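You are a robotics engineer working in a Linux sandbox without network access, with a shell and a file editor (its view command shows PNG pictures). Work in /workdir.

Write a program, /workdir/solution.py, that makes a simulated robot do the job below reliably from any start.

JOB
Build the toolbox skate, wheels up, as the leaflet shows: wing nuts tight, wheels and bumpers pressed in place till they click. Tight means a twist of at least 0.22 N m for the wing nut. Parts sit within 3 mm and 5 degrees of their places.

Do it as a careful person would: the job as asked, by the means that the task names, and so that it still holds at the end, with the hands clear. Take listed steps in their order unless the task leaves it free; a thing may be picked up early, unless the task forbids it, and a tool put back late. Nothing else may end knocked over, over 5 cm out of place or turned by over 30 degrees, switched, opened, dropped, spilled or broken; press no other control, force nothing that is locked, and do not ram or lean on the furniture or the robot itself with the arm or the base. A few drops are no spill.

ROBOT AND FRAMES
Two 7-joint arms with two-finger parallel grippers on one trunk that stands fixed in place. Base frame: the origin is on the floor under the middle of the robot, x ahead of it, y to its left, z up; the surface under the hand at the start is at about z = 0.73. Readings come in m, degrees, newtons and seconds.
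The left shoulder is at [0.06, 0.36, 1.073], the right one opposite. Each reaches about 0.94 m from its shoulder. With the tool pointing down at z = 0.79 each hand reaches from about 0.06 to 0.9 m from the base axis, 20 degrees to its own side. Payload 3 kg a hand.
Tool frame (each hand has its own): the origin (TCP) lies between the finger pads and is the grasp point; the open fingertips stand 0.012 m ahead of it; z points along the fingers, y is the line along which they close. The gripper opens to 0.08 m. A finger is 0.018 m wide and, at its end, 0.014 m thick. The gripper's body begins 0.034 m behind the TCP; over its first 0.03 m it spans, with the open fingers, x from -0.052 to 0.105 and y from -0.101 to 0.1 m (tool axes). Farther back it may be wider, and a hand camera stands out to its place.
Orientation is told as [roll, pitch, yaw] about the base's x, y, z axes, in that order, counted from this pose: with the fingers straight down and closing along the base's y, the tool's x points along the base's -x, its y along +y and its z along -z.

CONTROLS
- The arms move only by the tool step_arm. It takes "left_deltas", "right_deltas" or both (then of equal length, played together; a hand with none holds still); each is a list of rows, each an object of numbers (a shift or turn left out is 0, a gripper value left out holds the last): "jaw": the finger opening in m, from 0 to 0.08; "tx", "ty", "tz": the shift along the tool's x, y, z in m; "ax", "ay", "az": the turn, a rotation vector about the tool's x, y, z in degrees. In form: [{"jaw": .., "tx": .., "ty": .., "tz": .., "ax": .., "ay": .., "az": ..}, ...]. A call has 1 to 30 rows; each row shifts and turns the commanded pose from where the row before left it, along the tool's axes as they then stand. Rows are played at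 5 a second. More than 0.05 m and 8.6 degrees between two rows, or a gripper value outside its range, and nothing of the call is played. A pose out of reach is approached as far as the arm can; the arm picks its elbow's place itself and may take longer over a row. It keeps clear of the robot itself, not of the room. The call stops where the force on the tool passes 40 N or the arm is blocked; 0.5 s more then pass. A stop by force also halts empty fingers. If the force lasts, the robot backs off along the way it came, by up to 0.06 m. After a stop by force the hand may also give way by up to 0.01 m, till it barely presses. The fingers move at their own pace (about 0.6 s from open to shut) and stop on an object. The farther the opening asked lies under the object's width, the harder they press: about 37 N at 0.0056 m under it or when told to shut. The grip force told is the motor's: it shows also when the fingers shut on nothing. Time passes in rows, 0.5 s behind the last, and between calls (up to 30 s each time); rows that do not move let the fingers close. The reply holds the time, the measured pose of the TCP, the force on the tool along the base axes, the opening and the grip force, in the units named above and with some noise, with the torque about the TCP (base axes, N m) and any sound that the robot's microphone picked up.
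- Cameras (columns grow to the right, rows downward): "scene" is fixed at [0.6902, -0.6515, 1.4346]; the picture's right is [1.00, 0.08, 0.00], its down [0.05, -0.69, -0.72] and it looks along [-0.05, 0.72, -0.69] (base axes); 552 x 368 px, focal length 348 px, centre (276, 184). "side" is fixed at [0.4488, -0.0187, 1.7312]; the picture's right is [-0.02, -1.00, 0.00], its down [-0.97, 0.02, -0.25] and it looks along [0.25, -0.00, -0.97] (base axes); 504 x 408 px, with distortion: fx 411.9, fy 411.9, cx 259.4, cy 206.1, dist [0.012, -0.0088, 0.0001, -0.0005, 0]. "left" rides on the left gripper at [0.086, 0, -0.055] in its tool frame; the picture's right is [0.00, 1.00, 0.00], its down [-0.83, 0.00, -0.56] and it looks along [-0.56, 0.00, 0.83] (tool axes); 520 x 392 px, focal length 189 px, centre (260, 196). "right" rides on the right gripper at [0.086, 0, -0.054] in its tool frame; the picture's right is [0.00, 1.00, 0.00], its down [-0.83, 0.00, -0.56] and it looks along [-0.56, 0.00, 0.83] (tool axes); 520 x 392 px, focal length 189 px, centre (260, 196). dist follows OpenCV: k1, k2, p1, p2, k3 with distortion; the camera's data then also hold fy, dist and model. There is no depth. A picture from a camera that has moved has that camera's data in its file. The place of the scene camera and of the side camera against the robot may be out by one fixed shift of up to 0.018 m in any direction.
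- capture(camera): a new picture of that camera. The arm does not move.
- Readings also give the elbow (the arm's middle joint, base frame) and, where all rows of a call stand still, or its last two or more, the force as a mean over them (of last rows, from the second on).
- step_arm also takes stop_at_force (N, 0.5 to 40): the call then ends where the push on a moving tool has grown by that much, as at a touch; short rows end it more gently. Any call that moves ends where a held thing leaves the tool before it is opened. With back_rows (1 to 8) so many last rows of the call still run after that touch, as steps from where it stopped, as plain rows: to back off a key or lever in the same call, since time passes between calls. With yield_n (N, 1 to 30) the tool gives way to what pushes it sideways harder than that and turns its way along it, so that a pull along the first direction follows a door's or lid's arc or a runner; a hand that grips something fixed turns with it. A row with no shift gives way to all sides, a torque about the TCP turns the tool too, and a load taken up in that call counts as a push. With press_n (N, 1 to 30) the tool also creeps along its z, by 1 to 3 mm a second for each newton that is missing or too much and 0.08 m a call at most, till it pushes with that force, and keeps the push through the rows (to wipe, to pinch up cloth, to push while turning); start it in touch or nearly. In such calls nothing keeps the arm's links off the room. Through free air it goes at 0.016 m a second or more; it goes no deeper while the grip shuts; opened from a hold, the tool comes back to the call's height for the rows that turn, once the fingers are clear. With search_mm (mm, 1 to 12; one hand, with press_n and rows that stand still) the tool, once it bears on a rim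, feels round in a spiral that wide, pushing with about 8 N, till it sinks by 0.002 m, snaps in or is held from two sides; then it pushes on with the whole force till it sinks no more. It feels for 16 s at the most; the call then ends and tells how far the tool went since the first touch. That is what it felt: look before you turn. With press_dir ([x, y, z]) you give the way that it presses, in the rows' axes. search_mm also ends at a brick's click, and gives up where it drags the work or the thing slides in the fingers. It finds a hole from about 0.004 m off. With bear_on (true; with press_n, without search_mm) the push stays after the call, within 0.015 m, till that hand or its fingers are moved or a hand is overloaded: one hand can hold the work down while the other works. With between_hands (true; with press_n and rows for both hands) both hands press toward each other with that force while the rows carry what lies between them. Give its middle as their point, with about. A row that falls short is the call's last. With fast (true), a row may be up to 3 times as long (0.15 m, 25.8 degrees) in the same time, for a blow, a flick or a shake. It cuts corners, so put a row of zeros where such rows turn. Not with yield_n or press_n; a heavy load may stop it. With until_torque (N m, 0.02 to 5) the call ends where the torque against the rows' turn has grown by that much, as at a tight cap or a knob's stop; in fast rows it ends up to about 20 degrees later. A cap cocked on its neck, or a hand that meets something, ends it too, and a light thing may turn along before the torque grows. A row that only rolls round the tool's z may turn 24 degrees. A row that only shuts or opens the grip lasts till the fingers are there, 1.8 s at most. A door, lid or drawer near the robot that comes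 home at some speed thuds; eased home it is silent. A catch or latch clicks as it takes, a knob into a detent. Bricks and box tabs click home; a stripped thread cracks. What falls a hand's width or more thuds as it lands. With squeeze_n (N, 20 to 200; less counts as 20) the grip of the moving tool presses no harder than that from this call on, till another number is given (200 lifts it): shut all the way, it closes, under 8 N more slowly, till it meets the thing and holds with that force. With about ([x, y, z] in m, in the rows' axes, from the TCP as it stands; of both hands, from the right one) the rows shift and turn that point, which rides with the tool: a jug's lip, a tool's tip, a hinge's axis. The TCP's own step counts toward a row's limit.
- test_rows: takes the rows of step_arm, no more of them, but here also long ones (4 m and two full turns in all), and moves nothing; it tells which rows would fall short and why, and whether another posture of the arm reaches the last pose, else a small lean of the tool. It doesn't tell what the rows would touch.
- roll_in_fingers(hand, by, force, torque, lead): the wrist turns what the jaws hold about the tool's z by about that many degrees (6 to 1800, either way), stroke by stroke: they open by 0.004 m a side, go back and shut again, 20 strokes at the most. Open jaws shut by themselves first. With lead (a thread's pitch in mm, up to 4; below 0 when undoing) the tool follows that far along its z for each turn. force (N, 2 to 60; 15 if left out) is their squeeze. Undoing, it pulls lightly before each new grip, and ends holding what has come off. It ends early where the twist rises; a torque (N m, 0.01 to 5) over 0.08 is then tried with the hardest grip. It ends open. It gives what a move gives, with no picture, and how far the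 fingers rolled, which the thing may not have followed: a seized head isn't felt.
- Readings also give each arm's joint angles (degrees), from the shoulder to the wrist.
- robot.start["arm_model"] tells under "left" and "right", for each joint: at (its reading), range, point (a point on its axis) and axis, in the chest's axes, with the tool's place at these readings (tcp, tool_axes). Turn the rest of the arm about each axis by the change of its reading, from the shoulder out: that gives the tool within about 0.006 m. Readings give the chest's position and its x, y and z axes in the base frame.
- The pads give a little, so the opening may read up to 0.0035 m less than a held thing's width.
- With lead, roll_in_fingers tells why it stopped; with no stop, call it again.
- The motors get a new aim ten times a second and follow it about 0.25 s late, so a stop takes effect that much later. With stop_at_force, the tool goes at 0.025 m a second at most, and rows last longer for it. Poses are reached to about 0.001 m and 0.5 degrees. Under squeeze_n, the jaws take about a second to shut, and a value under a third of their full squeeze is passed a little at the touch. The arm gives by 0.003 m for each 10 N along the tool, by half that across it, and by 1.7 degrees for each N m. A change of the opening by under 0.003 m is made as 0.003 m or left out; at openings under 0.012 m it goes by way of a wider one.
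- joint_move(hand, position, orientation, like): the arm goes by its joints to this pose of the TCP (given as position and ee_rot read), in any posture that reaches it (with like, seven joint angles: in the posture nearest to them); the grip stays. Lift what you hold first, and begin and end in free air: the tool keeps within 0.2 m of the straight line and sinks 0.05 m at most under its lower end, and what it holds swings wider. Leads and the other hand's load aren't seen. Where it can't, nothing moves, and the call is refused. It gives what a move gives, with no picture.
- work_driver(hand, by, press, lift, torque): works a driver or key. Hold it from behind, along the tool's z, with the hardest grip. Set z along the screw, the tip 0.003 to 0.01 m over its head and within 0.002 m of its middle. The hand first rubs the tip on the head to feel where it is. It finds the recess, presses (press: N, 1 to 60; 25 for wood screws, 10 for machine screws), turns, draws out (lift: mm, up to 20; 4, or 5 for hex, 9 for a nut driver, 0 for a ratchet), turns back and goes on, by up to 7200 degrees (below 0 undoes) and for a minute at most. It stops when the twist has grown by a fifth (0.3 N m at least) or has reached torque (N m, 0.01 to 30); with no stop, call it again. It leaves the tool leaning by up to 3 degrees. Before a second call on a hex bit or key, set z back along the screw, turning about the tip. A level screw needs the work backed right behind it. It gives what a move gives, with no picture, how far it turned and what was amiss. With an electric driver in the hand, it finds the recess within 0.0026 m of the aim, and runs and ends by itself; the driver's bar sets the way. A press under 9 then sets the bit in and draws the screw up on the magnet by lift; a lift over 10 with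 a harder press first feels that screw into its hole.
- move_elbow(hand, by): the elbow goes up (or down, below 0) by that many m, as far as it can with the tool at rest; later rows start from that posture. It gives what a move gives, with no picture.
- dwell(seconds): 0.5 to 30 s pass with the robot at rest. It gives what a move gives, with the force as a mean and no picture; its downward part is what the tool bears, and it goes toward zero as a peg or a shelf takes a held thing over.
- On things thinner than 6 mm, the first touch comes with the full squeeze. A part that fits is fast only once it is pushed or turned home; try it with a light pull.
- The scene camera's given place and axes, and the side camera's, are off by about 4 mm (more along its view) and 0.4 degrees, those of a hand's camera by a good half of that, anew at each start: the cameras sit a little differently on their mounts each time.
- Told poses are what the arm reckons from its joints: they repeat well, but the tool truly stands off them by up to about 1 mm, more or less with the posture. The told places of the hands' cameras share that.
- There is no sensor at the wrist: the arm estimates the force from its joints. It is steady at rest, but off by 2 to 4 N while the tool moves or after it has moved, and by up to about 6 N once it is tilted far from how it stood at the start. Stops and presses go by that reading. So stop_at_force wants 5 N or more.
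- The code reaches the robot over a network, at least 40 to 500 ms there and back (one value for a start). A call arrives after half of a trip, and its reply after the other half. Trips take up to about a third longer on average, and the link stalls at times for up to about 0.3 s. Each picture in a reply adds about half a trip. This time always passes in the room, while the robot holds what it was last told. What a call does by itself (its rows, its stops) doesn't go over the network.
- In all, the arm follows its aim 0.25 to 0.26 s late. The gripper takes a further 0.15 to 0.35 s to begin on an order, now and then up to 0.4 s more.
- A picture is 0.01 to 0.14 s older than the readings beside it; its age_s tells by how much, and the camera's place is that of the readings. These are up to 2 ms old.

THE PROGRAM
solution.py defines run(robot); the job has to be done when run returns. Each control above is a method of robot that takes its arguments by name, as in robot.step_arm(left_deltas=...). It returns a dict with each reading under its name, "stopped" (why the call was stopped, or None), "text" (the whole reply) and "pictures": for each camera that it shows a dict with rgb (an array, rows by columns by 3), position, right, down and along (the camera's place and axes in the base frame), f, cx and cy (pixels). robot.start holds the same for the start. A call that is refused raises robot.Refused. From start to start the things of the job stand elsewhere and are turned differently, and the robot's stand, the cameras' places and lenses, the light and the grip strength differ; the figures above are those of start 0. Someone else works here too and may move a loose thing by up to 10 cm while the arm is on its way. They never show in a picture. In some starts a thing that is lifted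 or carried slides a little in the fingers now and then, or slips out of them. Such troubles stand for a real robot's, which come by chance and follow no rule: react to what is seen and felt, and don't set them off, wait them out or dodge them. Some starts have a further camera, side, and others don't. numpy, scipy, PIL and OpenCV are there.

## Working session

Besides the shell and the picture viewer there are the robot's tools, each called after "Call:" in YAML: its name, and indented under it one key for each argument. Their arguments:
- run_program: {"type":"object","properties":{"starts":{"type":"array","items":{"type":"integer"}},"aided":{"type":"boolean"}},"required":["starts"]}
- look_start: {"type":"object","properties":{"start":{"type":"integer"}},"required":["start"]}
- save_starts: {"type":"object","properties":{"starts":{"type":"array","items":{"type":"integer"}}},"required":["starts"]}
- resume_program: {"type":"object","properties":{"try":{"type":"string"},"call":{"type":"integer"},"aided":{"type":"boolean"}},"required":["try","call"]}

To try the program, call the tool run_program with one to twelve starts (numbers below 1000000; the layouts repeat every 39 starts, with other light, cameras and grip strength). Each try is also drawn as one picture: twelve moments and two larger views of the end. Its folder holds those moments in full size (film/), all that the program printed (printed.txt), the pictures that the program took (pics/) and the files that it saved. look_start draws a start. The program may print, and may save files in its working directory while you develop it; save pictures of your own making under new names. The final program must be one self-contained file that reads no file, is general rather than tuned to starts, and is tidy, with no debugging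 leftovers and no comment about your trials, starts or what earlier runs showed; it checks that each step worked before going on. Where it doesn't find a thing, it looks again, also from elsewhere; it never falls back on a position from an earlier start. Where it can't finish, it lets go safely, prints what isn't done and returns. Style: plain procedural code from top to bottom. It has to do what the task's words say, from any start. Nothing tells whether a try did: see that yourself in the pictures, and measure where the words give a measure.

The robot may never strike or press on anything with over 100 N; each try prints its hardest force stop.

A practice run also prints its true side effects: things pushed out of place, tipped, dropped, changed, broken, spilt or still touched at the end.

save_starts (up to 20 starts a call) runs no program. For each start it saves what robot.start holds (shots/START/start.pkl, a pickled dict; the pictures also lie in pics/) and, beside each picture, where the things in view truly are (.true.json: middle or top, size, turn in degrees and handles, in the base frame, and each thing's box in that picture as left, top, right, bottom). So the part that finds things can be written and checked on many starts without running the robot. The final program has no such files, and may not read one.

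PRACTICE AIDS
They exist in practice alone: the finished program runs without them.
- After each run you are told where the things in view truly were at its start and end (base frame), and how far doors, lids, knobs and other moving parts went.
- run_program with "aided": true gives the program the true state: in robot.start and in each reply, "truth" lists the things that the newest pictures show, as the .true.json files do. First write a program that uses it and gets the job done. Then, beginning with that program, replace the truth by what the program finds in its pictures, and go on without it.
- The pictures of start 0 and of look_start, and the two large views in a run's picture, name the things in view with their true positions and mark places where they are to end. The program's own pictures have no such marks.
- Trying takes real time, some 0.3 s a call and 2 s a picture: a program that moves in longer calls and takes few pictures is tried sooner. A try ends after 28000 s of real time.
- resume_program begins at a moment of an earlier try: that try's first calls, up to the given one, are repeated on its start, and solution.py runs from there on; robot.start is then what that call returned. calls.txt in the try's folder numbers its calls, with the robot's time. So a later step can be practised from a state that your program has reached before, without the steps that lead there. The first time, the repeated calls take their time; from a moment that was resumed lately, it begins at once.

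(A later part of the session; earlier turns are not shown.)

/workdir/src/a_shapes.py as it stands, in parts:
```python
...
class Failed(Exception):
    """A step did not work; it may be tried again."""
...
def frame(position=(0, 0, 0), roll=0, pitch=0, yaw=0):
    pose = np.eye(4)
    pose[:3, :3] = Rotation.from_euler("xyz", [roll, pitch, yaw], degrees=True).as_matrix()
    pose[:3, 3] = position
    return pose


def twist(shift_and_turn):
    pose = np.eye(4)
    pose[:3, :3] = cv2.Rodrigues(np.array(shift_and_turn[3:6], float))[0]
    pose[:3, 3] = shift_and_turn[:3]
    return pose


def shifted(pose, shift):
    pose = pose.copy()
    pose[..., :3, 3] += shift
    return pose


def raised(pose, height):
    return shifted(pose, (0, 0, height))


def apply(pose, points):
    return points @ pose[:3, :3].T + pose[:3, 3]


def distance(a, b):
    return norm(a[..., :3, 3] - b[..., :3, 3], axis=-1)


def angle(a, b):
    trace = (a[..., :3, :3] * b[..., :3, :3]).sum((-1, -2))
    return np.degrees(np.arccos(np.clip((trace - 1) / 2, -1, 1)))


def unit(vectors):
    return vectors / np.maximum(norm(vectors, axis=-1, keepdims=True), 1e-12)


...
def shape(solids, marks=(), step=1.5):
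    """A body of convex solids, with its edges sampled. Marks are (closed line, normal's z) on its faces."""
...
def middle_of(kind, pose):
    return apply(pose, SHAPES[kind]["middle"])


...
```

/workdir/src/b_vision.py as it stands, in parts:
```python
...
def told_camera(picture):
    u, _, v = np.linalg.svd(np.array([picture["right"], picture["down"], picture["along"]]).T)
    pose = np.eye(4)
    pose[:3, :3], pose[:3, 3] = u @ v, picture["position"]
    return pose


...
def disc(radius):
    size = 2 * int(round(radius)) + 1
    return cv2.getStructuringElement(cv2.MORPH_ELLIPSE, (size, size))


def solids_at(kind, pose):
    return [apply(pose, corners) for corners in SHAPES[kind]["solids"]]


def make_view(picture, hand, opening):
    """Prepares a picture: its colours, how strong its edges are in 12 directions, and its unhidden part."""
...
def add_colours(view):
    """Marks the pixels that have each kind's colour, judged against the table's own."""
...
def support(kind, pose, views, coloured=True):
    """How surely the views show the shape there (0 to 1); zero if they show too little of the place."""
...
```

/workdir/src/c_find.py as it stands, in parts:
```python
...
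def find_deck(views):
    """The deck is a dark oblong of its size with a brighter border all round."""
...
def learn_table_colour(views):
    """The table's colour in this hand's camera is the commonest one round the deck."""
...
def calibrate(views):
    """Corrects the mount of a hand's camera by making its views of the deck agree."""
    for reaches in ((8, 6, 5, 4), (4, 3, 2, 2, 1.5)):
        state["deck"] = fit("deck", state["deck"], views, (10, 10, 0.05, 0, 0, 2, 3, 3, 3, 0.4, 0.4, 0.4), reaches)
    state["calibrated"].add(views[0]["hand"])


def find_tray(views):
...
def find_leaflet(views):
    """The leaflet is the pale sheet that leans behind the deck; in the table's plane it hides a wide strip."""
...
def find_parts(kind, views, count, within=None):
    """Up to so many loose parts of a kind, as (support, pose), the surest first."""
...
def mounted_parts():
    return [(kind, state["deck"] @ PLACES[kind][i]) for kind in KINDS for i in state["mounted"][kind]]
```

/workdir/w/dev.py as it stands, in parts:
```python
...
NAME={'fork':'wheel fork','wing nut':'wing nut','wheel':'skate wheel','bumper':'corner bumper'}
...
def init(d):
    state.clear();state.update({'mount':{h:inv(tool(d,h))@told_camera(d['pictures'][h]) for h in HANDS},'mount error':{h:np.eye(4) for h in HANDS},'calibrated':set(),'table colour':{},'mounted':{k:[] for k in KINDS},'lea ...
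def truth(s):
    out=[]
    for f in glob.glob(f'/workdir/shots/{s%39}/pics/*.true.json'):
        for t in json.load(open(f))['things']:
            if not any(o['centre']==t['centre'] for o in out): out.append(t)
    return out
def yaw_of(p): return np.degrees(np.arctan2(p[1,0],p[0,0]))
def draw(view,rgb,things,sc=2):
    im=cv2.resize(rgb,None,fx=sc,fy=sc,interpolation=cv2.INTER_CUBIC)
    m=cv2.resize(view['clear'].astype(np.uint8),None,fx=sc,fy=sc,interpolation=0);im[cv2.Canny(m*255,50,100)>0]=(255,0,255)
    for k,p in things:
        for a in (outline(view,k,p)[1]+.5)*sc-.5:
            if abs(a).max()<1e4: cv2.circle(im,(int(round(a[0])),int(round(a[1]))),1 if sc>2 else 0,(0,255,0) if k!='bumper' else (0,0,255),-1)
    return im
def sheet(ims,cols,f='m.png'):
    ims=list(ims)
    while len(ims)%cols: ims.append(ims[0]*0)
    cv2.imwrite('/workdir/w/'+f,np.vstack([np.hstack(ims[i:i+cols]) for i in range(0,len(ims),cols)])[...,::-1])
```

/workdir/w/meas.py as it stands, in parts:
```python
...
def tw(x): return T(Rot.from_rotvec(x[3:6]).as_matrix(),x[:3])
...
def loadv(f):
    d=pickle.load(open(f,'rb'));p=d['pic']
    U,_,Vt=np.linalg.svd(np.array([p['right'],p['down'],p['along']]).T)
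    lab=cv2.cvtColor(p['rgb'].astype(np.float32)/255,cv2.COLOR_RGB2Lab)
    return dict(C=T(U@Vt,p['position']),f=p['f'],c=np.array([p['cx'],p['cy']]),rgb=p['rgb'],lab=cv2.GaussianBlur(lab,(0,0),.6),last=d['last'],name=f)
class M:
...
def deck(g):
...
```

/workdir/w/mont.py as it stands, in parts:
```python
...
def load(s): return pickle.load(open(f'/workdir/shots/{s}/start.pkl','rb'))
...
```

```bash
cd /workdir/src; cat > d_room.py <<'E'


# ---------------------------------------------------------------- reach and clearance

UPPER_ARM, FOREARM, FOREARM_BEND = 0.3266, 0.3928, np.radians(12.1)
WRIST_BACK, WRIST_ASIDE, LINK_RADIUS = 0.207, 0.088, 0.058
FULL_STRETCH = 0.709

# The hand's body as boxes in the tool frame (mm): palm, side box, camera in two steps, its rod, flange.
BODY = [((-21, 21), (-102, 102), (-100, -34)), ((-52, -21), (-18, 18), (-82, -43)),
        ((76, 97), (-15, 15), (-76, -44)), ((90, 109), (-15, 15), (-78, -55)),
        ((21, 90), (-8, 8), (-90, -58)), ((-62, 62), (-62, 62), (-160, -105))]


def posture(hand, poses):
    """For tool poses, with the elbow up: the arm's stretch, its last three joint angles, points on its links."""
    shoulder = state["shoulder"][hand]
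    z = poses[:, :3, 2]
    back = poses[:, :3, 3] - WRIST_BACK * z
    forearm = unit(back - shoulder)
    for _ in range(6):
        outward = unit(forearm - z * (forearm * z).sum(1, keepdims=True))
        wrist = back - WRIST_ASIDE * outward
        stretch = norm(wrist - shoulder, axis=1)
        line = unit(wrist - shoulder)
        across = unit(np.cross((0, 0, 1), line))
        cosine = (stretch ** 2 + FOREARM ** 2 - UPPER_ARM ** 2) / (2 * stretch * FOREARM)
        dip = (np.arccos(np.clip(cosine, -1, 1)) + FOREARM_BEND)[:, None]
        forearm = line * np.cos(dip) + np.cross(across, line) * np.sin(dip)
    hinge = np.cross(outward, z)
    roll = np.arctan2((np.cross(across, hinge) * forearm).sum(1), (across * hinge).sum(1))
    bend = np.arccos(np.clip((forearm * z).sum(1), -1, 1))
    spin = np.arctan2(-(poses[:, :3, 1] * outward).sum(1), -(poses[:, :3, 0] * outward).sum(1))
    spin = np.degrees(spin) * state["spin sense"][hand]
    lowest = np.mean(state["spin range"][hand]) - 180
    links = np.stack([back, wrist, wrist + 0.07 * hinge, wrist - 0.07 * hinge, wrist - 0.12 * forearm,
                      wrist - 0.24 * forearm], 1)
    return stretch, np.degrees(roll), np.degrees(bend), (spin - lowest) % 360 + lowest, links


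def strain(hand, poses):
    """What these tool poses cost the arm; infinite where it can't take them."""
    stretch, roll, bend, spin, _ = posture(hand, poses)
    low, high = state["spin range"][hand]
    spare = np.minimum(spin - low, high - spin)
    able = (stretch < FULL_STRETCH) & (stretch > 0.27) & (abs(roll) < 115) & (bend > 14) & (bend < 170) & (spare > 7)
    cost = (np.maximum(stretch - 0.68, 0) * 60 + np.maximum(abs(roll) - 45, 0) / 40 + np.maximum(30 - bend, 0) / 15
            + np.maximum(25 - spare, 0) / 15)
    return np.where(able, cost, np.inf)


def things_about(without=None):
    things = [(name, state[name]) for name in ("deck", "tray", "leaflet") if state[name] is not None]
    return things + mounted_parts() + [(part["kind"], part["pose"]) for part in state["loose"] if part is not without]


def make_room(things):
    """What the hands must keep off: a map of heights, and points on the things' edges."""
    heights = np.where(state["clutter"], TABLE + 35 * MM, TABLE).astype(np.float32)
    rim = state["clutter"] & (cv2.erode(state["clutter"].astype(np.uint8), disc(1)) == 0)
    points = [np.c_[GRID[rim], heights[rim]][::2]]
    for kind, pose in things:
        samples = SHAPES[kind]["samples"]
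        placed = apply(pose, samples[:, :3])
        points.append(placed[np.unique(np.rint(placed / (4 * MM)), axis=0, return_index=True)[1]])
        for corners, planes in zip(solids_at(kind, pose), SHAPES[kind]["planes"]):
            planes = planes @ inv(pose)
            (i, j), (k, m) = cell_of(corners.min(0)), cell_of(corners.max(0)) + 1
            rise = np.where(abs(planes[:, 2]) < 1e-6, 1e-6, planes[:, 2])
            level = -(GRID[i:k, j:m] @ planes[:, :2].T + planes[:, 3]) / rise
            top, bottom = np.where(rise > 0, level, np.inf).min(2), np.where(rise < 0, level, -np.inf).max(2)
            heights[i:k, j:m] = np.maximum(heights[i:k, j:m], np.where(top >= bottom, top, 0))
    return dict(heights=heights, points=np.vstack(points).astype(np.float32))


def cell_of(points):
    return np.clip(np.rint((points[..., :2] - GRID[0, 0]) / CELL).astype(int), 0, np.array(GRID.shape[:2]) - 1)


def height_over(room, points):
    cells = cell_of(points)
    return points[..., 2] - room["heights"][cells[..., 0], cells[..., 1]]


def box_gaps(boxes, points):
    """The least distance of the points from each box; below zero inside."""
    outside = abs(points[:, None] - boxes.mean(2)) - np.diff(boxes)[..., 0] / 2
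    return (norm(np.maximum(outside, 0), axis=2) + np.minimum(outside.max(2), 0)).min(0, initial=1)


def hand_boxes(opening, held=None):
    """The hand as boxes in the tool frame (m): four for the fingers, then its body and what it holds."""
    half = opening / 2 / MM
    fingers = [((-x, x), sorted((k * half, k * (half + thick))), z) for k in (1, -1)
               for x, thick, z in ((9, 14, (-9, 12)), (12, 24, (-34, -9)))]
    boxes = np.array(fingers + BODY) * MM
    if held is not None:
        corners = apply(inv(held["grip"]), SHAPES[held["kind"]]["corners"])
        boxes = np.vstack([boxes, [np.c_[corners.min(0), corners.max(0)]]])
    return boxes


def clearance(hand, poses, boxes, room):
    """The room left round hand and arm at each tool pose (m), less what their outline may be off by."""
    corners = np.array([box(*sides) for sides in boxes])
    links = posture(hand, poses)[4]
    gaps = []
    for pose, centres in zip(poses, links):
        near = room["points"][norm(room["points"] - pose[:3, 3], axis=1) < 0.22]
        beside = box_gaps(boxes, apply(inv(pose), near))
        above = height_over(room, apply(pose, corners)).min(1)
        arm = min(norm(room["points"][::3, None] - centres, axis=2).min(), height_over(room, centres).min())
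        gaps.append(min(beside[:4].min(), 5 * above[:4].min(), beside[4:].min() - 2 * MM, above[4:].min() - 2 * MM,
                        arm - LINK_RADIUS - 5 * MM))
    return np.array(gaps)
E
cat > e_move.py <<'E'


# ---------------------------------------------------------------- moving

def tool(hand):
    return frame(state["reply"][hand + "_position"], *state["reply"][hand + "_ee_rot"]) @ DOWN


def opening_of(hand):
    return state["reply"][hand + "_gripper_width"]


def play(hand, rows, **options):
    """Plays rows; tells why they were stopped, if they were."""
    for first in range(0, len(rows), 30):
        state["reply"] = state["robot"].step_arm(**{hand + "_deltas": rows[first:first + 30]}, **options)
        state["heard"] += str(state["reply"].get("heard") or "")
        if state["reply"]["stopped"]:
            return state["reply"]["stopped"]
    return None


def rows_along(poses):
    rows = []
    for here, there in zip(poses, poses[1:]):
        step = inv(here) @ there
        values = np.r_[step[:3, 3], Rotation.from_matrix(step[:3, :3]).as_rotvec(degrees=True)]
        rows.append(dict(zip(("tx", "ty", "tz", "ax", "ay", "az"), map(float, values))))
    return rows


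def straight(start, goal, step=0.04):
    """Poses from start to goal, both included."""
    turn = Rotation.from_matrix(start[:3, :3].T @ goal[:3, :3]).as_rotvec()
    n = int(np.ceil(max(distance(start, goal) / step, angle(start, goal) / 8, 1)))
    return [shifted(start @ twist(np.r_[0, 0, 0, turn * i / n]), (goal - start)[:3, 3] * i / n) for i in range(n + 1)]


def move(hand, goal, step=0.04, **options):
    return play(hand, rows_along(straight(tool(hand), goal, step)), **options)


def settle(hand, goal, within=0.4 * MM):
    """Brings the tool to a near pose in free air as exactly as the arm can."""
    for _ in range(3):
        if distance(tool(hand), goal) < within and angle(tool(hand), goal) < 0.4:
            break
        if play(hand, rows_along(straight(tool(hand), goal)) + [{}]):
            raise Failed("the arm was stopped")
    if distance(tool(hand), goal) > 3 * MM or angle(tool(hand), goal) > 2:
        raise Failed("the arm fell short")


def set_jaws(hand, opening, **options):
    play(hand, [{"jaw": float(np.clip(opening, 0, 0.08))}], **options)


def leaning(z):
    """The smallest turn that takes straight down into the direction z."""
    axis = np.cross((0, 0, -1), z)
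    return twist(np.r_[0, 0, 0, unit(axis) * np.arctan2(norm(axis), -z[2])])


def crossing(hand, start, goal, bow, extra_turn):
    """Poses of a way between two poses, bowed toward the shoulder; lean and spin change evenly."""
    spins = [inv(leaning(pose[:3, 2])) @ pose @ inv(DOWN) for pose in (start, goal)]
    first, last = (np.degrees(np.arctan2(spin[1, 0], spin[0, 0])) for spin in spins)
    turn = (last - first + 180) % 360 - 180
    turn -= extra_turn * np.sign(turn)
    inward = unit((state["shoulder"][hand] - (start + goal)[:3, 3] / 2) * (1, 1, 0))
    lean = np.degrees(np.arccos(np.clip(start[:3, 2] @ goal[:3, 2], -1, 1)))
    n = int(np.ceil(max(np.hypot(distance(start, goal), np.pi * bow) / 0.04, np.hypot(turn, 1.1 * lean) / 7.5, 1)))
    poses = []
    for s in np.linspace(0, 1, n + 1):
        between = start + s * (goal - start)
        pose = leaning(unit(between[:3, 2])) @ frame(yaw=first + s * turn) @ DOWN
        poses.append(shifted(pose, between[:3, 3] + bow * np.sin(np.pi * s) * inward))
    return np.array(poses)


def plan_way(hand, start, goal, boxes, room):
    """The lowest free way from pose to pose: up, across and down."""
    low = min(start[2, 3], goal[2, 3])
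    spin_low, spin_high = state["spin range"][hand]
    ways = sorted(((lift, bow) for lift in (0, 0.015, 0.03, 0.05, 0.08, 0.12, 0.17) for bow in (0, 0.06, 0.14)), key=sum)
    for needed in (12 * MM, 4 * MM):
        for lift, bow in ways:
            ends = [raised(pose, max(low + lift - pose[2, 3], 0)) for pose in (start, goal)]
            for extra_turn in (0, 360):
                poses = crossing(hand, *ends, bow, extra_turn)
                stretch, roll, bend, spin, _ = posture(hand, poses)
                limit = max(FULL_STRETCH, stretch[0], stretch[-1]) + 1 * MM
                if (abs(np.diff(spin)).max() > 60 or stretch.max() > limit or stretch.min() < 0.25
                        or spin[1:].min() < spin_low or spin[1:].max() > spin_high
                        or bend[1:].min() < 10 or abs(roll[1:]).max() > 130):
                    continue
                if all(clearance(hand, pose[None], boxes, room)[0] > needed for pose in poses):
                    return straight(start, ends[0]), list(poses), straight(ends[1], goal)
    raise Failed("no free way")


def travel(hand, goal, opening=None):
    """Takes the hand, and what it holds, to a pose in free air. The other hand makes room first."""
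    other = HANDS[hand == "left"]
    if goal is not state["rest"][hand] and distance(tool(other), state["rest"][other]) > 0.05:
        travel(other, state["rest"][other])
    held = state["held"] if state["held"] and state["held"]["hand"] == hand else None
    boxes = hand_boxes(max(opening_of(hand), opening or 0), held)
    rows = []
    for leg in plan_way(hand, tool(hand), goal, boxes, make_room(things_about())):
        if distance(leg[0], leg[-1]) > 0.1 * MM or len(leg) > 2 or angle(leg[0], leg[-1]) > 0.1:
            rows += rows_along(leg) + [{}]
    if opening is not None:
        rows += [{}] * max(5 - len(rows), 0)
        rows[min(2, len(rows) - 5)]["jaw"] = float(opening)
    stopped = play(hand, rows)
    if stopped:
        raise Failed("stopped on the way: " + str(stopped))
    if distance(tool(hand), goal) > 0.03 or angle(tool(hand), goal) > 8:
        raise Failed("the arm fell short")


def look(hand):
    picture = state["robot"].capture(camera=hand)["pictures"][hand]
    view = make_view(picture, hand, opening_of(hand))
    if hand in state["table colour"]:
        add_colours(view)
    return view


# ---------------------------------------------------------------- looking round

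def lookouts(hand):
    """Tool poses that show the deck and this hand's side of the table from four sides."""
    side = 1 if hand == "left" else -1
    spots = [(-0.07, 0.20, 0.23, 18, 0), (0.07, 0.21, 0.21, 0, -15), (-0.03, 0.16, 0.17, 0, -85),
             (-0.12, 0.08, 0.20, 0, -185)]
    centre = np.r_[state["deck"][:2, 3], TABLE]
    poses = []
    for x, y, z, pitch, yaw in spots:
        pose = frame(centre + (x, side * y, z), pitch=pitch, yaw=side * yaw) @ DOWN
        inward = unit((state["shoulder"][hand] - pose[:3, 3]) * (1, 1, 0))
        steps = np.array([shifted(pose, inward * 0.02 * i) for i in range(10)])
        poses.append(steps[np.argmin(strain(hand, steps) + np.arange(10) * 0.01)])
    return poses


def look_from(hand, poses):
    views = []
    for pose in poses:
        try:
            travel(hand, pose, 0.08)
        except Failed:
            continue
        views.append(look(hand))
    return views


def begin(robot):
    start, model = robot.start, robot.start["arm_model"]
    state.clear()
    state.update({
        "robot": robot, "reply": start, "heard": "", "held": None, "loose": [], "calibrated": set(),
        "deck": None, "tray": None, "leaflet": None, "clutter": np.zeros(GRID.shape[:2], bool), "table colour": {},
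        "mounted": {kind: [] for kind in KINDS}, "mount error": {hand: np.eye(4) for hand in HANDS},
        "shoulder": {hand: np.add(model[hand]["point"][0], start["chest position"]) for hand in HANDS},
        "spin range": {hand: model[hand]["range"][6] for hand in HANDS},
        "spin sense": {hand: np.sign(model[hand]["axis"][6][2]) for hand in HANDS},
        "rest": {hand: frame((0.33, side * 0.64, 1.0), yaw=side * 20) @ DOWN for hand, side in zip(HANDS, (1, -1))},
    })
    state["mount"] = {hand: inv(tool(hand)) @ told_camera(start["pictures"][hand]) for hand in HANDS}
    return [make_view(start["pictures"][hand], hand, opening_of(hand)) for hand in HANDS]
E
cd ../w; cat >> dev.py <<'E'
class FakeRobot:
    def __init__(s,d): s.start=d
def shot(s): return pickle.load(open(f'/workdir/shots/{s}/start.pkl','rb'))
E
cat > t4.py <<'E'
exec(open('dev.py').read())
begin(FakeRobot(shot(0)))
for f in sorted(glob.glob('../runs/00[3-8]*/*.pkl'))[::4]:
    r=pickle.load(open(f,'rb'))['last'];h='right';P=tool_=frame(r[h+'_position'],*r[h+'_ee_rot'])@DOWN
    st,ro,be,sp,L=posture(h,P[None]);print(f[8:24],np.round(r[h+'_ee_rot']),np.round(r[h+'_joint angles'])[2:],'|',st.round(3),ro.round(),be.round(),sp.round())
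r=shot(3);print(posture('left',(frame(r['left_position'],*r['left_ee_rot'])@DOWN)[None])[:4],r['left_joint angles'])
E
sed -i 's/^def tool(r,h).*$/def tool_of(r,h): return frame(r[h+"_position"],*r[h+"_ee_rot"])@DOWN/; s/inv(tool(d,h))/inv(tool_of(d,h))/' dev.py; python3 t4.py
```

```text
003_start0/leaf0 [  0. -20.   0.] [  1.  27. -11.  68.  32.] | [0.719] [-10.] [67.] [32.]
003_start0/leaf4 [  0. -20.   0.] [  1.  26. -11.  68.  31.] | [0.719] [-10.] [67.] [31.]
003_start0/leaf8 [  0. -20.   0.] [-3. 28. -6. 66. 29.] | [0.719] [-9.] [66.] [30.]
003_start0/obj3. [-0. -0.  0.] [  2. 119.  -2.  31.  43.] | [0.502] [-1.] [31.] [42.]
003_start0/obj7. [ 0.  0. -0.] [ 0. 35.  0. 71. 19.] | [0.718] [0.] [71.] [19.]
004_start0/deck3 [  0.  15. 110.] [ 19.  80. -32.  64. -56.] | [0.641] [-17.] [60.] [-64.]
004_start0/deck7 [  0. -18.  70.] [ 31. 119. -17.  15. -38.] | [0.511] [40.] [19.] [-79.]
004_start0/fork3 [ -0. -18.  75.] [ 32. 130. -28.   9. -21.] | [0.465] [49.] [13.] [-79.]
004_start0/hand1 [ -0. -56.  90.] [  11.  138.   78.   53. -124.] | [0.41] [77.] [52.] [-123.]
004_start0/nut2. [ -0. -15.  13.] [-14. 143. -29.  -2.  47.] | [0.493] [-125.] [14.] [-224.]
004_start0/own1. [ -0. -56.  90.] [  11.  138.   78.   53. -124.] | [0.41] [77.] [52.] [-123.]
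005_start0/hold0 [-0.  0. 75.] [ 16. 112. -17.  34. -21.] | [0.528] [-0.] [33.] [-32.]
005_start0/nut0. [ 0.  0. 13.] [  6. 132.  -5.  25.  23.] | [0.437] [0.] [25.] [19.]
005_start0/nut4. [  0.   0. -44.] [-6. 85.  8. 42. 80.] | [0.63] [1.] [42.] [84.]
006_start0/a.pkl [ 0. -0. 28.] [ 7. 85. -8. 42. 16.] | [0.63] [-0.] [42.] [12.]
007_start0/b2.pk [  0.  -0. 105.] [ 14.  62. -16.  53. -51.] | [0.685] [0.] [52.] [-58.]
007_start0/w2.pk [ 0. -0. 90.] [ 19.  72. -20.  53. -38.] | [0.662] [0.] [51.] [-47.]
007_start0/w6.pk [-0. 50. 90.] [-25. 113. -41.  52. -42.] | [0.533] [-58.] [62.] [-34.]
008_start0/b3.pk [  0.   0. 105.] [ 24.  65. -24.  59. -48.] | [0.678] [-0.] [57.] [-59.]
008_start0/w5.pk [ 0. 50. 90.] [ -9. 113. -52.  60. -37.] | [0.531] [-56.] [63.] [-35.]
(array([0.3899]), array([0.]), array([47.1663]), array([15.3057])) [10.1, -9.1, 5.1, 141.9, 1.1, 47.1, 14.5]
```

```bash
cd /workdir; ls runs/008_start0/pics | head -8; head -5 runs/008_start0/calls.txt | cut -c1-200; df -h . | tail -1
cat >> src/e_move.py <<'E'


def survey(first_views):
    """Finds the deck, corrects both cameras on it, and finds everything else. Tells whether there is a deck."""
    state["deck"] = find_deck(first_views)
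    for hand in HANDS:
        if state["deck"] is None:
            side = 1 if hand == "left" else -1
            first_views += look_from(hand, [frame((0.5, side * y, 1.02), pitch=10) @ DOWN for y in (0.3, 0.05)])
            state["deck"] = find_deck(first_views)
    if state["deck"] is None:
        return False
    views = []
    for hand in HANDS[::-1]:
        own = [view for view in first_views if view["hand"] == hand] + look_from(hand, lookouts(hand))
        calibrate(own)
        learn_table_colour(own)
        views += own
    for view in views:
        add_colours(view)
    state["tray"] = find_tray(views)
    state["leaflet"] = find_leaflet(views)
    return True
E
cat > w/logger.py <<'E'


import pickle as _pk, time as _tm
class Logged:
    def __init__(s, robot):
        s.r = robot; s.start = robot.start; s.Refused = robot.Refused; s.n = 0; s.f = open('log.pkl', 'wb')
        s.put('start', {}, robot.start)
    def put(s, name, k, r):
        r = dict(r); r.pop('text', None) if name == 'capture' else None
        r['pictures'] = {c: dict(p, rgb=cv2.imencode('.png', p['rgb'])[1]) for c, p in (r.get('pictures') or {}).items() if c in HANDS}
        _pk.dump((s.n, name, k, r), s.f); s.f.flush()
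    def note(s, what):
        _pk.dump((s.n, 'note', what, {}), s.f); s.f.flush()
    def __getattr__(s, name):
        def f(**k):
            r = getattr(s.r, name)(**k); s.n += 1; s.put(name, k, r); return r
        return f
E
cat > w/exp1.py <<'E'
def run(robot):
    robot = Logged(robot)
    survey(begin(robot))
    print(state['reply']['time_s'], [np.r_[m[:3, 3] * 1000, Rotation.from_matrix(m[:3, :3]).as_rotvec(degrees=True)].round(2) for m in state['mount error'].values()], state['deck'][:3, 3])
E
cat > w/build.sh <<'E'
#!/bin/bash
# build.sh tail-files...
cd /workdir; cat src/[a-y]_*.py > solution.py
for f in "$@"; do cat $f >> solution.py; done
python3 -m py_compile solution.py && wc -l solution.py
E
chmod +x w/build.sh; w/build.sh w/logger.py w/exp1.py
```

```text
069_right.json
069_right.png
081_right.json
081_right.png
094_right.json
094_right.png
095_right.json
095_right.png
1 3.1 s step_arm
2 6.7 s step_arm
3 8.6 s step_arm
4 9.8 s step_arm
5 10.9 s step_arm
/dev/vda        252G  1.7G   80G   2% /
937 solution.py
```

Call:
run_program:
  starts: [3,5,21,31]

```text
start 3: the program ran to its end; ended at 37 s after 18 calls; force stops 0; side effects: none; picture: runs/009_start3/film.png
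truly, at the start (base frame, m): wheel fork middle [0.492, 0.036, 0.751], turned -91.0 degrees; wheel fork middle [0.581, 0.242, 0.751], turned 39.0 degrees; wheel fork middle [0.947, 0.308, 0.751], turned 167.0 degrees; wheel fork middle [0.681, 0.289, 0.751], turned 143.0 degrees; wing nut middle [0.839, -0.184, 0.739], turned 137.0 degrees; wing nut middle [0.506, -0.104, 0.739], turned -49.0 degrees; wing nut middle [0.843, -0.38, 0.739], turned -176.0 degrees; wing nut middle [0.722, -0.217, 0.739], turned 156.0 degrees; skate wheel middle [0.805, 0.25, 0.75], turned 2.0 degrees; skate wheel middle [0.857, 0.155, 0.749], turned 79.0 degrees; skate wheel middle [0.855, -0.007, 0.756], turned -1.0 degrees; skate wheel middle [0.621, -0.265, 0.75], turned -19.0 degrees; corner bumper middle [0.545, -0.042, 0.737], turned 36.0 degrees; corner bumper middle [0.776, -0.404, 0.737], turned 90.0 degrees; corner bumper middle [0.794, -0.265, 0.737], turned 18.0 degrees; corner bumper middle [0.552, -0.255, 0.737], turned -169.0 degrees
truly, at the end (base frame, m): wheel fork middle [0.492, 0.036, 0.751], turned -91.0 degrees; wheel fork middle [0.581, 0.242, 0.751], turned 39.0 degrees; wheel fork middle [0.947, 0.308, 0.751], turned 167.0 degrees; wheel fork middle [0.681, 0.289, 0.751], turned 143.0 degrees; wing nut middle [0.839, -0.184, 0.739], turned 137.0 degrees; wing nut middle [0.506, -0.104, 0.739], turned -49.0 degrees; wing nut middle [0.843, -0.38, 0.739], turned -176.0 degrees; wing nut middle [0.722, -0.217, 0.739], turned 156.0 degrees; skate wheel middle [0.805, 0.25, 0.75], turned 2.0 degrees; skate wheel middle [0.857, 0.155, 0.749], turned 79.0 degrees; skate wheel middle [0.855, -0.007, 0.756], turned -1.0 degrees; skate wheel middle [0.621, -0.265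, 0.75], turned -19.0 degrees; corner bumper middle [0.545, -0.042, 0.737], turned 36.0 degrees; corner bumper middle [0.776, -0.404, 0.737], turned 90.0 degrees; corner bumper middle [0.794, -0.265, 0.737], turned 18.0 degrees; corner bumper middle [0.552, -0.255, 0.737], turned -169.0 degrees
36.3 [array([ 2.62, -0.71,  4.51,  0.14,  0.14, -0.03]), array([-0.49, -0.94,  1.14, -0.25,  0.02, -0.16])] [ 0.69520241 -0.00921688  0.73795095]

start 5: the program ran to its end; ended at 38 s after 18 calls; force stops 0; side effects: none; picture: runs/009_start5/film.png
truly, at the start (base frame, m): wheel fork middle [0.387, 0.131, 0.751], turned -94.0 degrees; wheel fork middle [0.477, 0.342, 0.751], turned -114.0 degrees; wheel fork middle [0.619, 0.349, 0.751], turned 7.0 degrees; wheel fork middle [0.833, 0.423, 0.751], turned -38.0 degrees; wing nut middle [0.62, -0.335, 0.739], turned 173.0 degrees; wing nut middle [0.765, -0.141, 0.739], turned -146.0 degrees; wing nut middle [0.752, -0.354, 0.739], turned 162.0 degrees; wing nut middle [0.712, -0.236, 0.739], turned 80.0 degrees; skate wheel middle [0.734, 0.149, 0.76], turned -89.0 degrees; skate wheel middle [0.734, 0.079, 0.76], turned -89.0 degrees; skate wheel middle [0.735, -0.075, 0.756], turned 123.0 degrees; skate wheel middle [0.747, 0.27, 0.75], turned -47.0 degrees; corner bumper middle [0.387, -0.215, 0.737], turned -1.0 degrees; corner bumper middle [0.555, -0.246, 0.737], turned -134.0 degrees; corner bumper middle [0.846, -0.267, 0.737], turned 22.0 degrees; corner bumper middle [0.621, -0.222, 0.737], turned -152.0 degrees
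truly, at the end (base frame, m): wheel fork middle [0.387, 0.131, 0.751], turned -94.0 degrees; wheel fork middle [0.477, 0.342, 0.751], turned -114.0 degrees; wheel fork middle [0.619, 0.349, 0.751], turned 7.0 degrees; wheel fork middle [0.833, 0.423, 0.751], turned -38.0 degrees; wing nut middle [0.62, -0.335, 0.739], turned 173.0 degrees; wing nut middle [0.765, -0.141, 0.739], turned -146.0 degrees; wing nut middle [0.752, -0.354, 0.739], turned 162.0 degrees; wing nut middle [0.712, -0.236, 0.739], turned 80.0 degrees; skate wheel middle [0.734, 0.149, 0.76], turned -89.0 degrees; skate wheel middle [0.734, 0.079, 0.76], turned -89.0 degrees; skate wheel middle [0.735, -0.075, 0.756], turned 123.0 degrees; skate wheel middle [0.747, 0.27, 0.75], turned -47.0 degrees; corner bumper middle [0.387, -0.215, 0.737], turned -1.0 degrees; corner bumper middle [0.555, -0.246, 0.737], turned -134.0 degrees; corner bumper middle [0.846, -0.267, 0.737], turned 22.0 degrees; corner bumper middle [0.621, -0.222, 0.737], turned -152.0 degrees
37.7 [array([-0.38,  0.08, -3.39, -0.29,  0.03, -0.02]), array([ 1.38, -1.45, -0.15,  0.05,  0.02,  0.  ])] [0.5939642  0.03997187 0.73798676]

start 21: the program ran to its end; ended at 38 s after 18 calls; force stops 0; side effects: none; picture: runs/009_start21/film.png
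truly, at the start (base frame, m): wheel fork middle [0.67, 0.089, 0.751], turned -96.0 degrees; wheel fork middle [0.648, 0.193, 0.751], turned 19.0 degrees; wheel fork middle [0.441, 0.058, 0.751], turned -55.0 degrees; wheel fork middle [0.89, 0.217, 0.751], turned 89.0 degrees; wing nut middle [0.436, -0.384, 0.739], turned 141.0 degrees; wing nut middle [0.513, -0.559, 0.739], turned -83.0 degrees; wing nut middle [0.379, -0.359, 0.739], turned 3.0 degrees; wing nut middle [0.515, -0.415, 0.739], turned 145.0 degrees; skate wheel middle [0.741, -0.125, 0.756], turned -145.0 degrees; skate wheel middle [0.428, -0.135, 0.75], turned 161.0 degrees; skate wheel middle [0.592, -0.437, 0.75], turned -42.0 degrees; skate wheel middle [0.701, -0.377, 0.75], turned -93.0 degrees; corner bumper middle [0.431, -0.237, 0.737], turned -96.0 degrees; corner bumper middle [0.715, -0.524, 0.737], turned -141.0 degrees; corner bumper middle [0.61, -0.533, 0.737], turned 22.0 degrees; corner bumper middle [0.767, -0.309, 0.737], turned 3.0 degrees
truly, at the end (base frame, m): wheel fork middle [0.67, 0.089, 0.751], turned -96.0 degrees; wheel fork middle [0.648, 0.193, 0.751], turned 19.0 degrees; wheel fork middle [0.441, 0.058, 0.751], turned -55.0 degrees; wheel fork middle [0.89, 0.217, 0.751], turned 89.0 degrees; wing nut middle [0.436, -0.384, 0.739], turned 141.0 degrees; wing nut middle [0.513, -0.559, 0.739], turned -83.0 degrees; wing nut middle [0.379, -0.359, 0.739], turned 3.0 degrees; wing nut middle [0.515, -0.415, 0.739], turned 145.0 degrees; skate wheel middle [0.741, -0.125, 0.756], turned -145.0 degrees; skate wheel middle [0.428, -0.135, 0.75], turned 161.0 degrees; skate wheel middle [0.592, -0.437, 0.75], turned -42.0 degrees; skate wheel middle [0.701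, -0.377, 0.75], turned -93.0 degrees; corner bumper middle [0.431, -0.237, 0.737], turned -96.0 degrees; corner bumper middle [0.715, -0.524, 0.737], turned -141.0 degrees; corner bumper middle [0.61, -0.533, 0.737], turned 22.0 degrees; corner bumper middle [0.767, -0.309, 0.737], turned 3.0 degrees
38.1 [array([ 0.55, -0.45, -1.04, -0.18, -0.25, -0.05]), array([ 0.63, -0.84,  4.02, -0.38, -0.12,  0.26])] [ 0.59472928 -0.15982161  0.73797788]

start 31: the program ran to its end; ended at 34 s after 18 calls; force stops 0; side effects: none; picture: runs/009_start31/film.png
truly, at the start (base frame, m): wheel fork middle [0.736, 0.343, 0.751], turned 119.0 degrees; wheel fork middle [0.513, 0.332, 0.751], turned -61.0 degrees; wheel fork middle [0.45, 0.102, 0.751], turned 42.0 degrees; wheel fork middle [0.862, 0.37, 0.751], turned 89.0 degrees; wing nut middle [0.733, -0.181, 0.739], turned -102.0 degrees; wing nut middle [0.791, -0.362, 0.739], turned -95.0 degrees; wing nut middle [0.635, -0.344, 0.739], turned -167.0 degrees; wing nut middle [0.499, -0.187, 0.739], turned -52.0 degrees; skate wheel middle [0.829, 0.218, 0.76], turned -102.0 degrees; skate wheel middle [0.828, 0.3, 0.75], turned 178.0 degrees; skate wheel middle [0.835, -0.04, 0.75], turned -113.0 degrees; skate wheel middle [0.82, -0.11, 0.75], turned 25.0 degrees; corner bumper middle [0.831, -0.259, 0.737], turned -110.0 degrees; corner bumper middle [0.661, -0.252, 0.737], turned -14.0 degrees; corner bumper middle [0.522, -0.304, 0.737], turned -57.0 degrees; corner bumper middle [0.68, -0.18, 0.737], turned -69.0 degrees
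truly, at the end (base frame, m): wheel fork middle [0.736, 0.343, 0.751], turned 119.0 degrees; wheel fork middle [0.513, 0.332, 0.751], turned -61.0 degrees; wheel fork middle [0.45, 0.102, 0.751], turned 42.0 degrees; wheel fork middle [0.862, 0.37, 0.751], turned 89.0 degrees; wing nut middle [0.733, -0.181, 0.739], turned -102.0 degrees; wing nut middle [0.791, -0.362, 0.739], turned -95.0 degrees; wing nut middle [0.635, -0.344, 0.739], turned -167.0 degrees; wing nut middle [0.499, -0.187, 0.739], turned -52.0 degrees; skate wheel middle [0.829, 0.218, 0.76], turned -102.0 degrees; skate wheel middle [0.828, 0.3, 0.75], turned 178.0 degrees; skate wheel middle [0.835, -0.04, 0.75], turned -113.0 degrees; skate wheel middle [0.82, -0.11, 0.75], turned 25.0 degrees; corner bumper middle [0.831, -0.259, 0.737], turned -110.0 degrees; corner bumper middle [0.661, -0.252, 0.737], turned -14.0 degrees; corner bumper middle [0.522, -0.304, 0.737], turned -57.0 degrees; corner bumper middle [0.68, -0.18, 0.737], turned -69.0 degrees
33.7 [array([ 0.44,  0.73, -3.16, -0.15,  0.17, -0.4 ]), array([-0.12, -1.2 ,  1.08, -0.18,  0.1 ,  0.06])] [0.64549861 0.04022025 0.73798209]
```

```bash
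ls /workdir/runs
```

```text
003_start0
004_start0
005_start0
006_start0
007_start0
008_start0
009_start21
009_start3
009_start31
009_start5
```

```bash
cd /workdir/w; cat >> dev.py <<'E'
def readlog(d):
    out=[];f=open(f'/workdir/runs/{d}/log.pkl','rb')
    while True:
        try: e=pickle.load(f)
        except Exception: break
        for p in e[3].get('pictures',{}).values(): p['rgb']=cv2.imdecode(p['rgb'],1)
        out.append(e)
    return out
def survey_views(d,n=8):
    L=readlog(d);vs=begin(FakeRobot(L[0][3]))
    for v in vs: v['rgb']=L[0][3]['pictures'][v['hand']]['rgb']
    state['deck']=find_deck(vs)
    for e in [e for e in L if e[1]=='capture'][:n]:
        h=e[2]['camera'];vs.append(make_view(e[3]['pictures'][h],h,.08));vs[-1]['rgb']=e[3]['pictures'][h]['rgb']
    for h in HANDS[::-1]:
        own=[v for v in vs if v['hand']==h];calibrate(own);learn_table_colour(own)
    for v in vs: add_colours(v)
    return vs,L
def compare(k,parts,tr):
    T=[t for t in tr if t['name']==NAME[k]];o=[]
    for sc,P in parts:
        m=middle_of(k,P);t=min(T,key=lambda t:norm(m-t['centre']));e=(m-t['centre'])*1000
        a={'fork':(yaw_of(P)-t['yaw']-90+180)%360-180,'wing nut':(yaw_of(P)-t['yaw']+90)%180-90,'bumper':0,'wheel':np.degrees(np.arccos(abs(P[2,2])))-abs(90-t['tilt'])}[k]
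        o.append('%.2f'%sc+('(%.0f %.0f %.0f %.0f°)'%(*e,a) if norm(e)<15 else '[x %.2f %.2f]'%tuple(m[:2])))
    return ' '.join(o)
E
cat > t5.py <<'E'
exec(open('dev.py').read())
for d in sys.argv[1:]:
    s=int(d.split('start')[1]);vs,L=survey_views(d);t=time.time()
    state['tray']=T=find_tray(vs);state['leaflet']=Lf=find_leaflet(vs);D=state['deck']
    f=lambda k,P:'none' if P is None else '%6.3f %6.3f %5.1f s%.2f'%(*(P[:2,3]-(0 if k=='deck' else D[:2,3])),yaw_of(P),support(k,P,vs,False))
    print(d,f('deck',D),'|',f('tray',T),'|',f('leaflet',Lf),'%.1f'%(time.time()-t))
    things=[(k,state[k]) for k in('deck','tray','leaflet') if state[k] is not None]
    for k in KINDS:
        t=time.time();P=find_parts(k,vs,6);print('  ',k,'%.0fs'%(time.time()-t),compare(k,P,truth(s)));things+=[(k,p) for _,p in P[:4]]
    sheet([cv2.resize(draw(v,v['rgb'],things,1),None,fx=.75,fy=.75,interpolation=3) for v in vs[2:]],4,f'sv{s}.png')
E
python3 t5.py 009_start3 009_start5 > o0 2>&1 & python3 t5.py 009_start21 009_start31 > o1 2>&1; wait; cat o0 o1
```

```text
009_start3  0.695 -0.009   0.1 s0.76 |  0.160  0.014 -10.1 s0.71 |  0.157 -0.019   3.3 s0.35 2.0
   fork 7s 0.74(-1 1 1 0°) 0.71(-0 1 1 0°) 0.50(-0 -0 1 1°) 0.34[x 0.26 0.45] 0.30[x 0.49 0.58] 0.26[x 0.31 0.20]
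   wing nut 2s 0.60(-1 -2 1 -0°) 0.50(-1 -1 1 -1°) 0.47(1 -2 0 -0°) 0.32(4 -4 0 4°) 0.28[x 0.90 0.55] 0.26[x 0.93 0.56]
   wheel 1s 0.90(1 1 1 2°) 0.89(0 1 0 1°) 0.88(1 0 0 2°) 0.78(-1 -2 1 2°)
   bumper 1s 0.76(-1 -1 0 0°) 0.66(-1 0 -0 0°) 0.65(-1 -3 -0 0°) 0.61(-2 -2 0 0°) 0.45[x 0.92 0.56] 0.29[x 0.70 -0.52]
009_start5  0.594  0.040   0.1 s0.73 |  0.142  0.004   0.9 s0.61 |  0.114  0.114   0.2 s0.39 1.9
   fork 7s 0.74(-0 1 1 1°) 0.70(-1 0 1 -1°) 0.64(0 0 0 0°) 0.30[x 0.08 0.35] 0.29[x 0.63 0.67] 0.27[x 0.49 0.60]
   wing nut 2s 0.68(2 -0 0 -0°) 0.64(2 -1 0 0°) 0.63(1 -1 0 1°) 0.61(2 0 0 0°) 0.38[x 0.84 -0.27] 0.32[x 0.54 -0.42]
   wheel 1s 0.94(3 1 -0 2°) 0.33[x 0.72 0.15] 0.28(-14 -3 -0 2°) 0.24[x 0.94 -0.10] 0.23[x 0.87 -0.10]
   bumper 1s 0.80(1 -0 -0 0°) 0.77(1 -1 0 0°) 0.73(0 0 -0 0°) 0.61(-1 0 0 0°) 0.45[x 0.82 0.61] 0.37[x 0.60 -0.46]
009_start21  0.595 -0.160   0.0 s0.89 |  0.148  0.025  -8.4 s0.82 |  0.312  0.005  -3.5 s0.49 1.8
   fork 7s 0.77(0 -0 0 0°) 0.71(-0 0 1 0°) 0.69(1 0 1 0°) 0.27[x 0.05 -0.31] 0.24[x 0.56 -0.01] 0.23[x 0.63 0.43]
   wing nut 2s 0.68(-2 -0 1 -0°) 0.66(-2 -0 0 -1°) 0.63(-1 -1 1 0°) 0.62(-1 -1 0 0°) 0.34[x 0.76 -0.31] 0.32[x 0.71 -0.52]
   wheel 1s 0.90(-1 0 1 1°) 0.90(0 -1 0 1°) 0.89(-0 -0 1 2°) 0.87(-1 -1 1 1°) 0.22[x 0.90 -0.32]
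   bumper 1s 0.79(-1 1 0 0°) 0.76(-1 0 -0 0°) 0.71(-1 -1 -0 0°) 0.70(-0 -1 -0 0°) 0.52[x 0.82 0.41] 0.40[x 0.60 -0.67]
009_start31  0.645  0.040   0.2 s0.85 |  0.164  0.077 -11.9 s0.79 |  0.173  0.139   1.7 s0.42 1.9
   fork 6s 0.69(-0 1 1 -0°) 0.64(-1 2 1 0°) 0.62(0 -1 1 -1°) 0.38[x 0.08 0.38] 0.33[x 0.27 -0.17] 0.28[x 0.27 0.38]
   wing nut 2s 0.65(1 -1 0 -1°) 0.62(-0 -1 0 -1°) 0.60(-0 -1 0 -1°) 0.53(0 -2 0 2°) 0.35[x 0.83 -0.26] 0.25[x 0.59 -0.42]
   wheel 1s 0.92(2 1 0 2°) 0.91(1 -0 0 2°) 0.85(1 1 1 3°) 0.66(1 1 1 -1°) 0.26[x 1.02 -0.08] 0.25[x 0.95 -0.12]
   bumper 1s 0.78(-0 -1 -0 0°) 0.75(-0 -1 -0 0°) 0.72(-0 -1 -0 0°) 0.71(0 -1 0 0°) 0.44[x 0.87 0.61] 0.30[x 0.65 -0.47]
```

View /workdir/w/sv3.png

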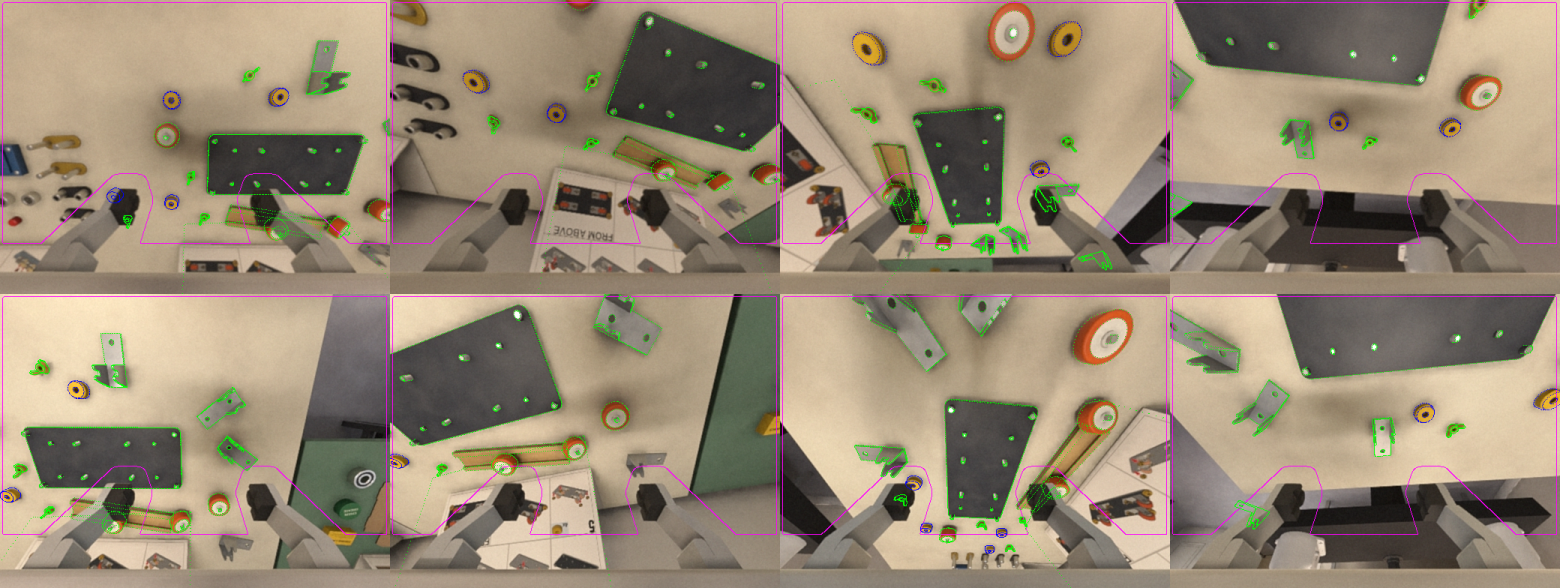

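```bash
cd /workdir/w; python3 - <<'E'
from meas import *
xd=np.load('xdeck.npy');v=loadv('../runs/003_start0/leaf8.pkl');C=v['C']@tw(xd[:6])
P=T(Rot.from_euler('xyz',[0,-60.2,-2.2],degrees=True).as_matrix(),[.884,.0745,.7361]);M=np.linalg.inv(P)@C
for n,(u,w) in dict(r1=(175,257),r2=(372,262),r3=(366,338),r4=(172,337),l1=(383,224),l1b=(381,405),l2=(591,231),l2b=(598,408),u1=(303,410),u2=(455,412),u3=(600,412),u3b=(609,610),fr=(166,217),fr2=(721,234),top=(774,660),top2=(118,665)).items():
    d=M[:3,:3]@np.r_[(np.array([(u+150+.5)/2-.5,(w+.5)/2-.5])-v['c']+.5)/v['f'],1];print(n,((M[:3,3]-d*M[2,3]/d[2])*1000).round(1)[:2],end='; ')
E
```

```text
r1 [  37.7 -193.1]; r2 [ 36.7 -56.7]; r3 [ 91.6 -60. ]; r4 [  94.3 -191. ]; l1 [  8.1 -49.3]; l1b [137.6 -49. ]; l2 [  7.7 102.3]; l2b [136.8 100.8]; u1 [ 142.  -101.2]; u2 [141.4   1.3]; u3 [139.5 102. ]; u3b [268.2 101.1]; fr [   8.7 -201.4]; fr2 [  6.4 200.2]; top [298.9 209.2]; top2 [ 300.3 -208.2]; 
```

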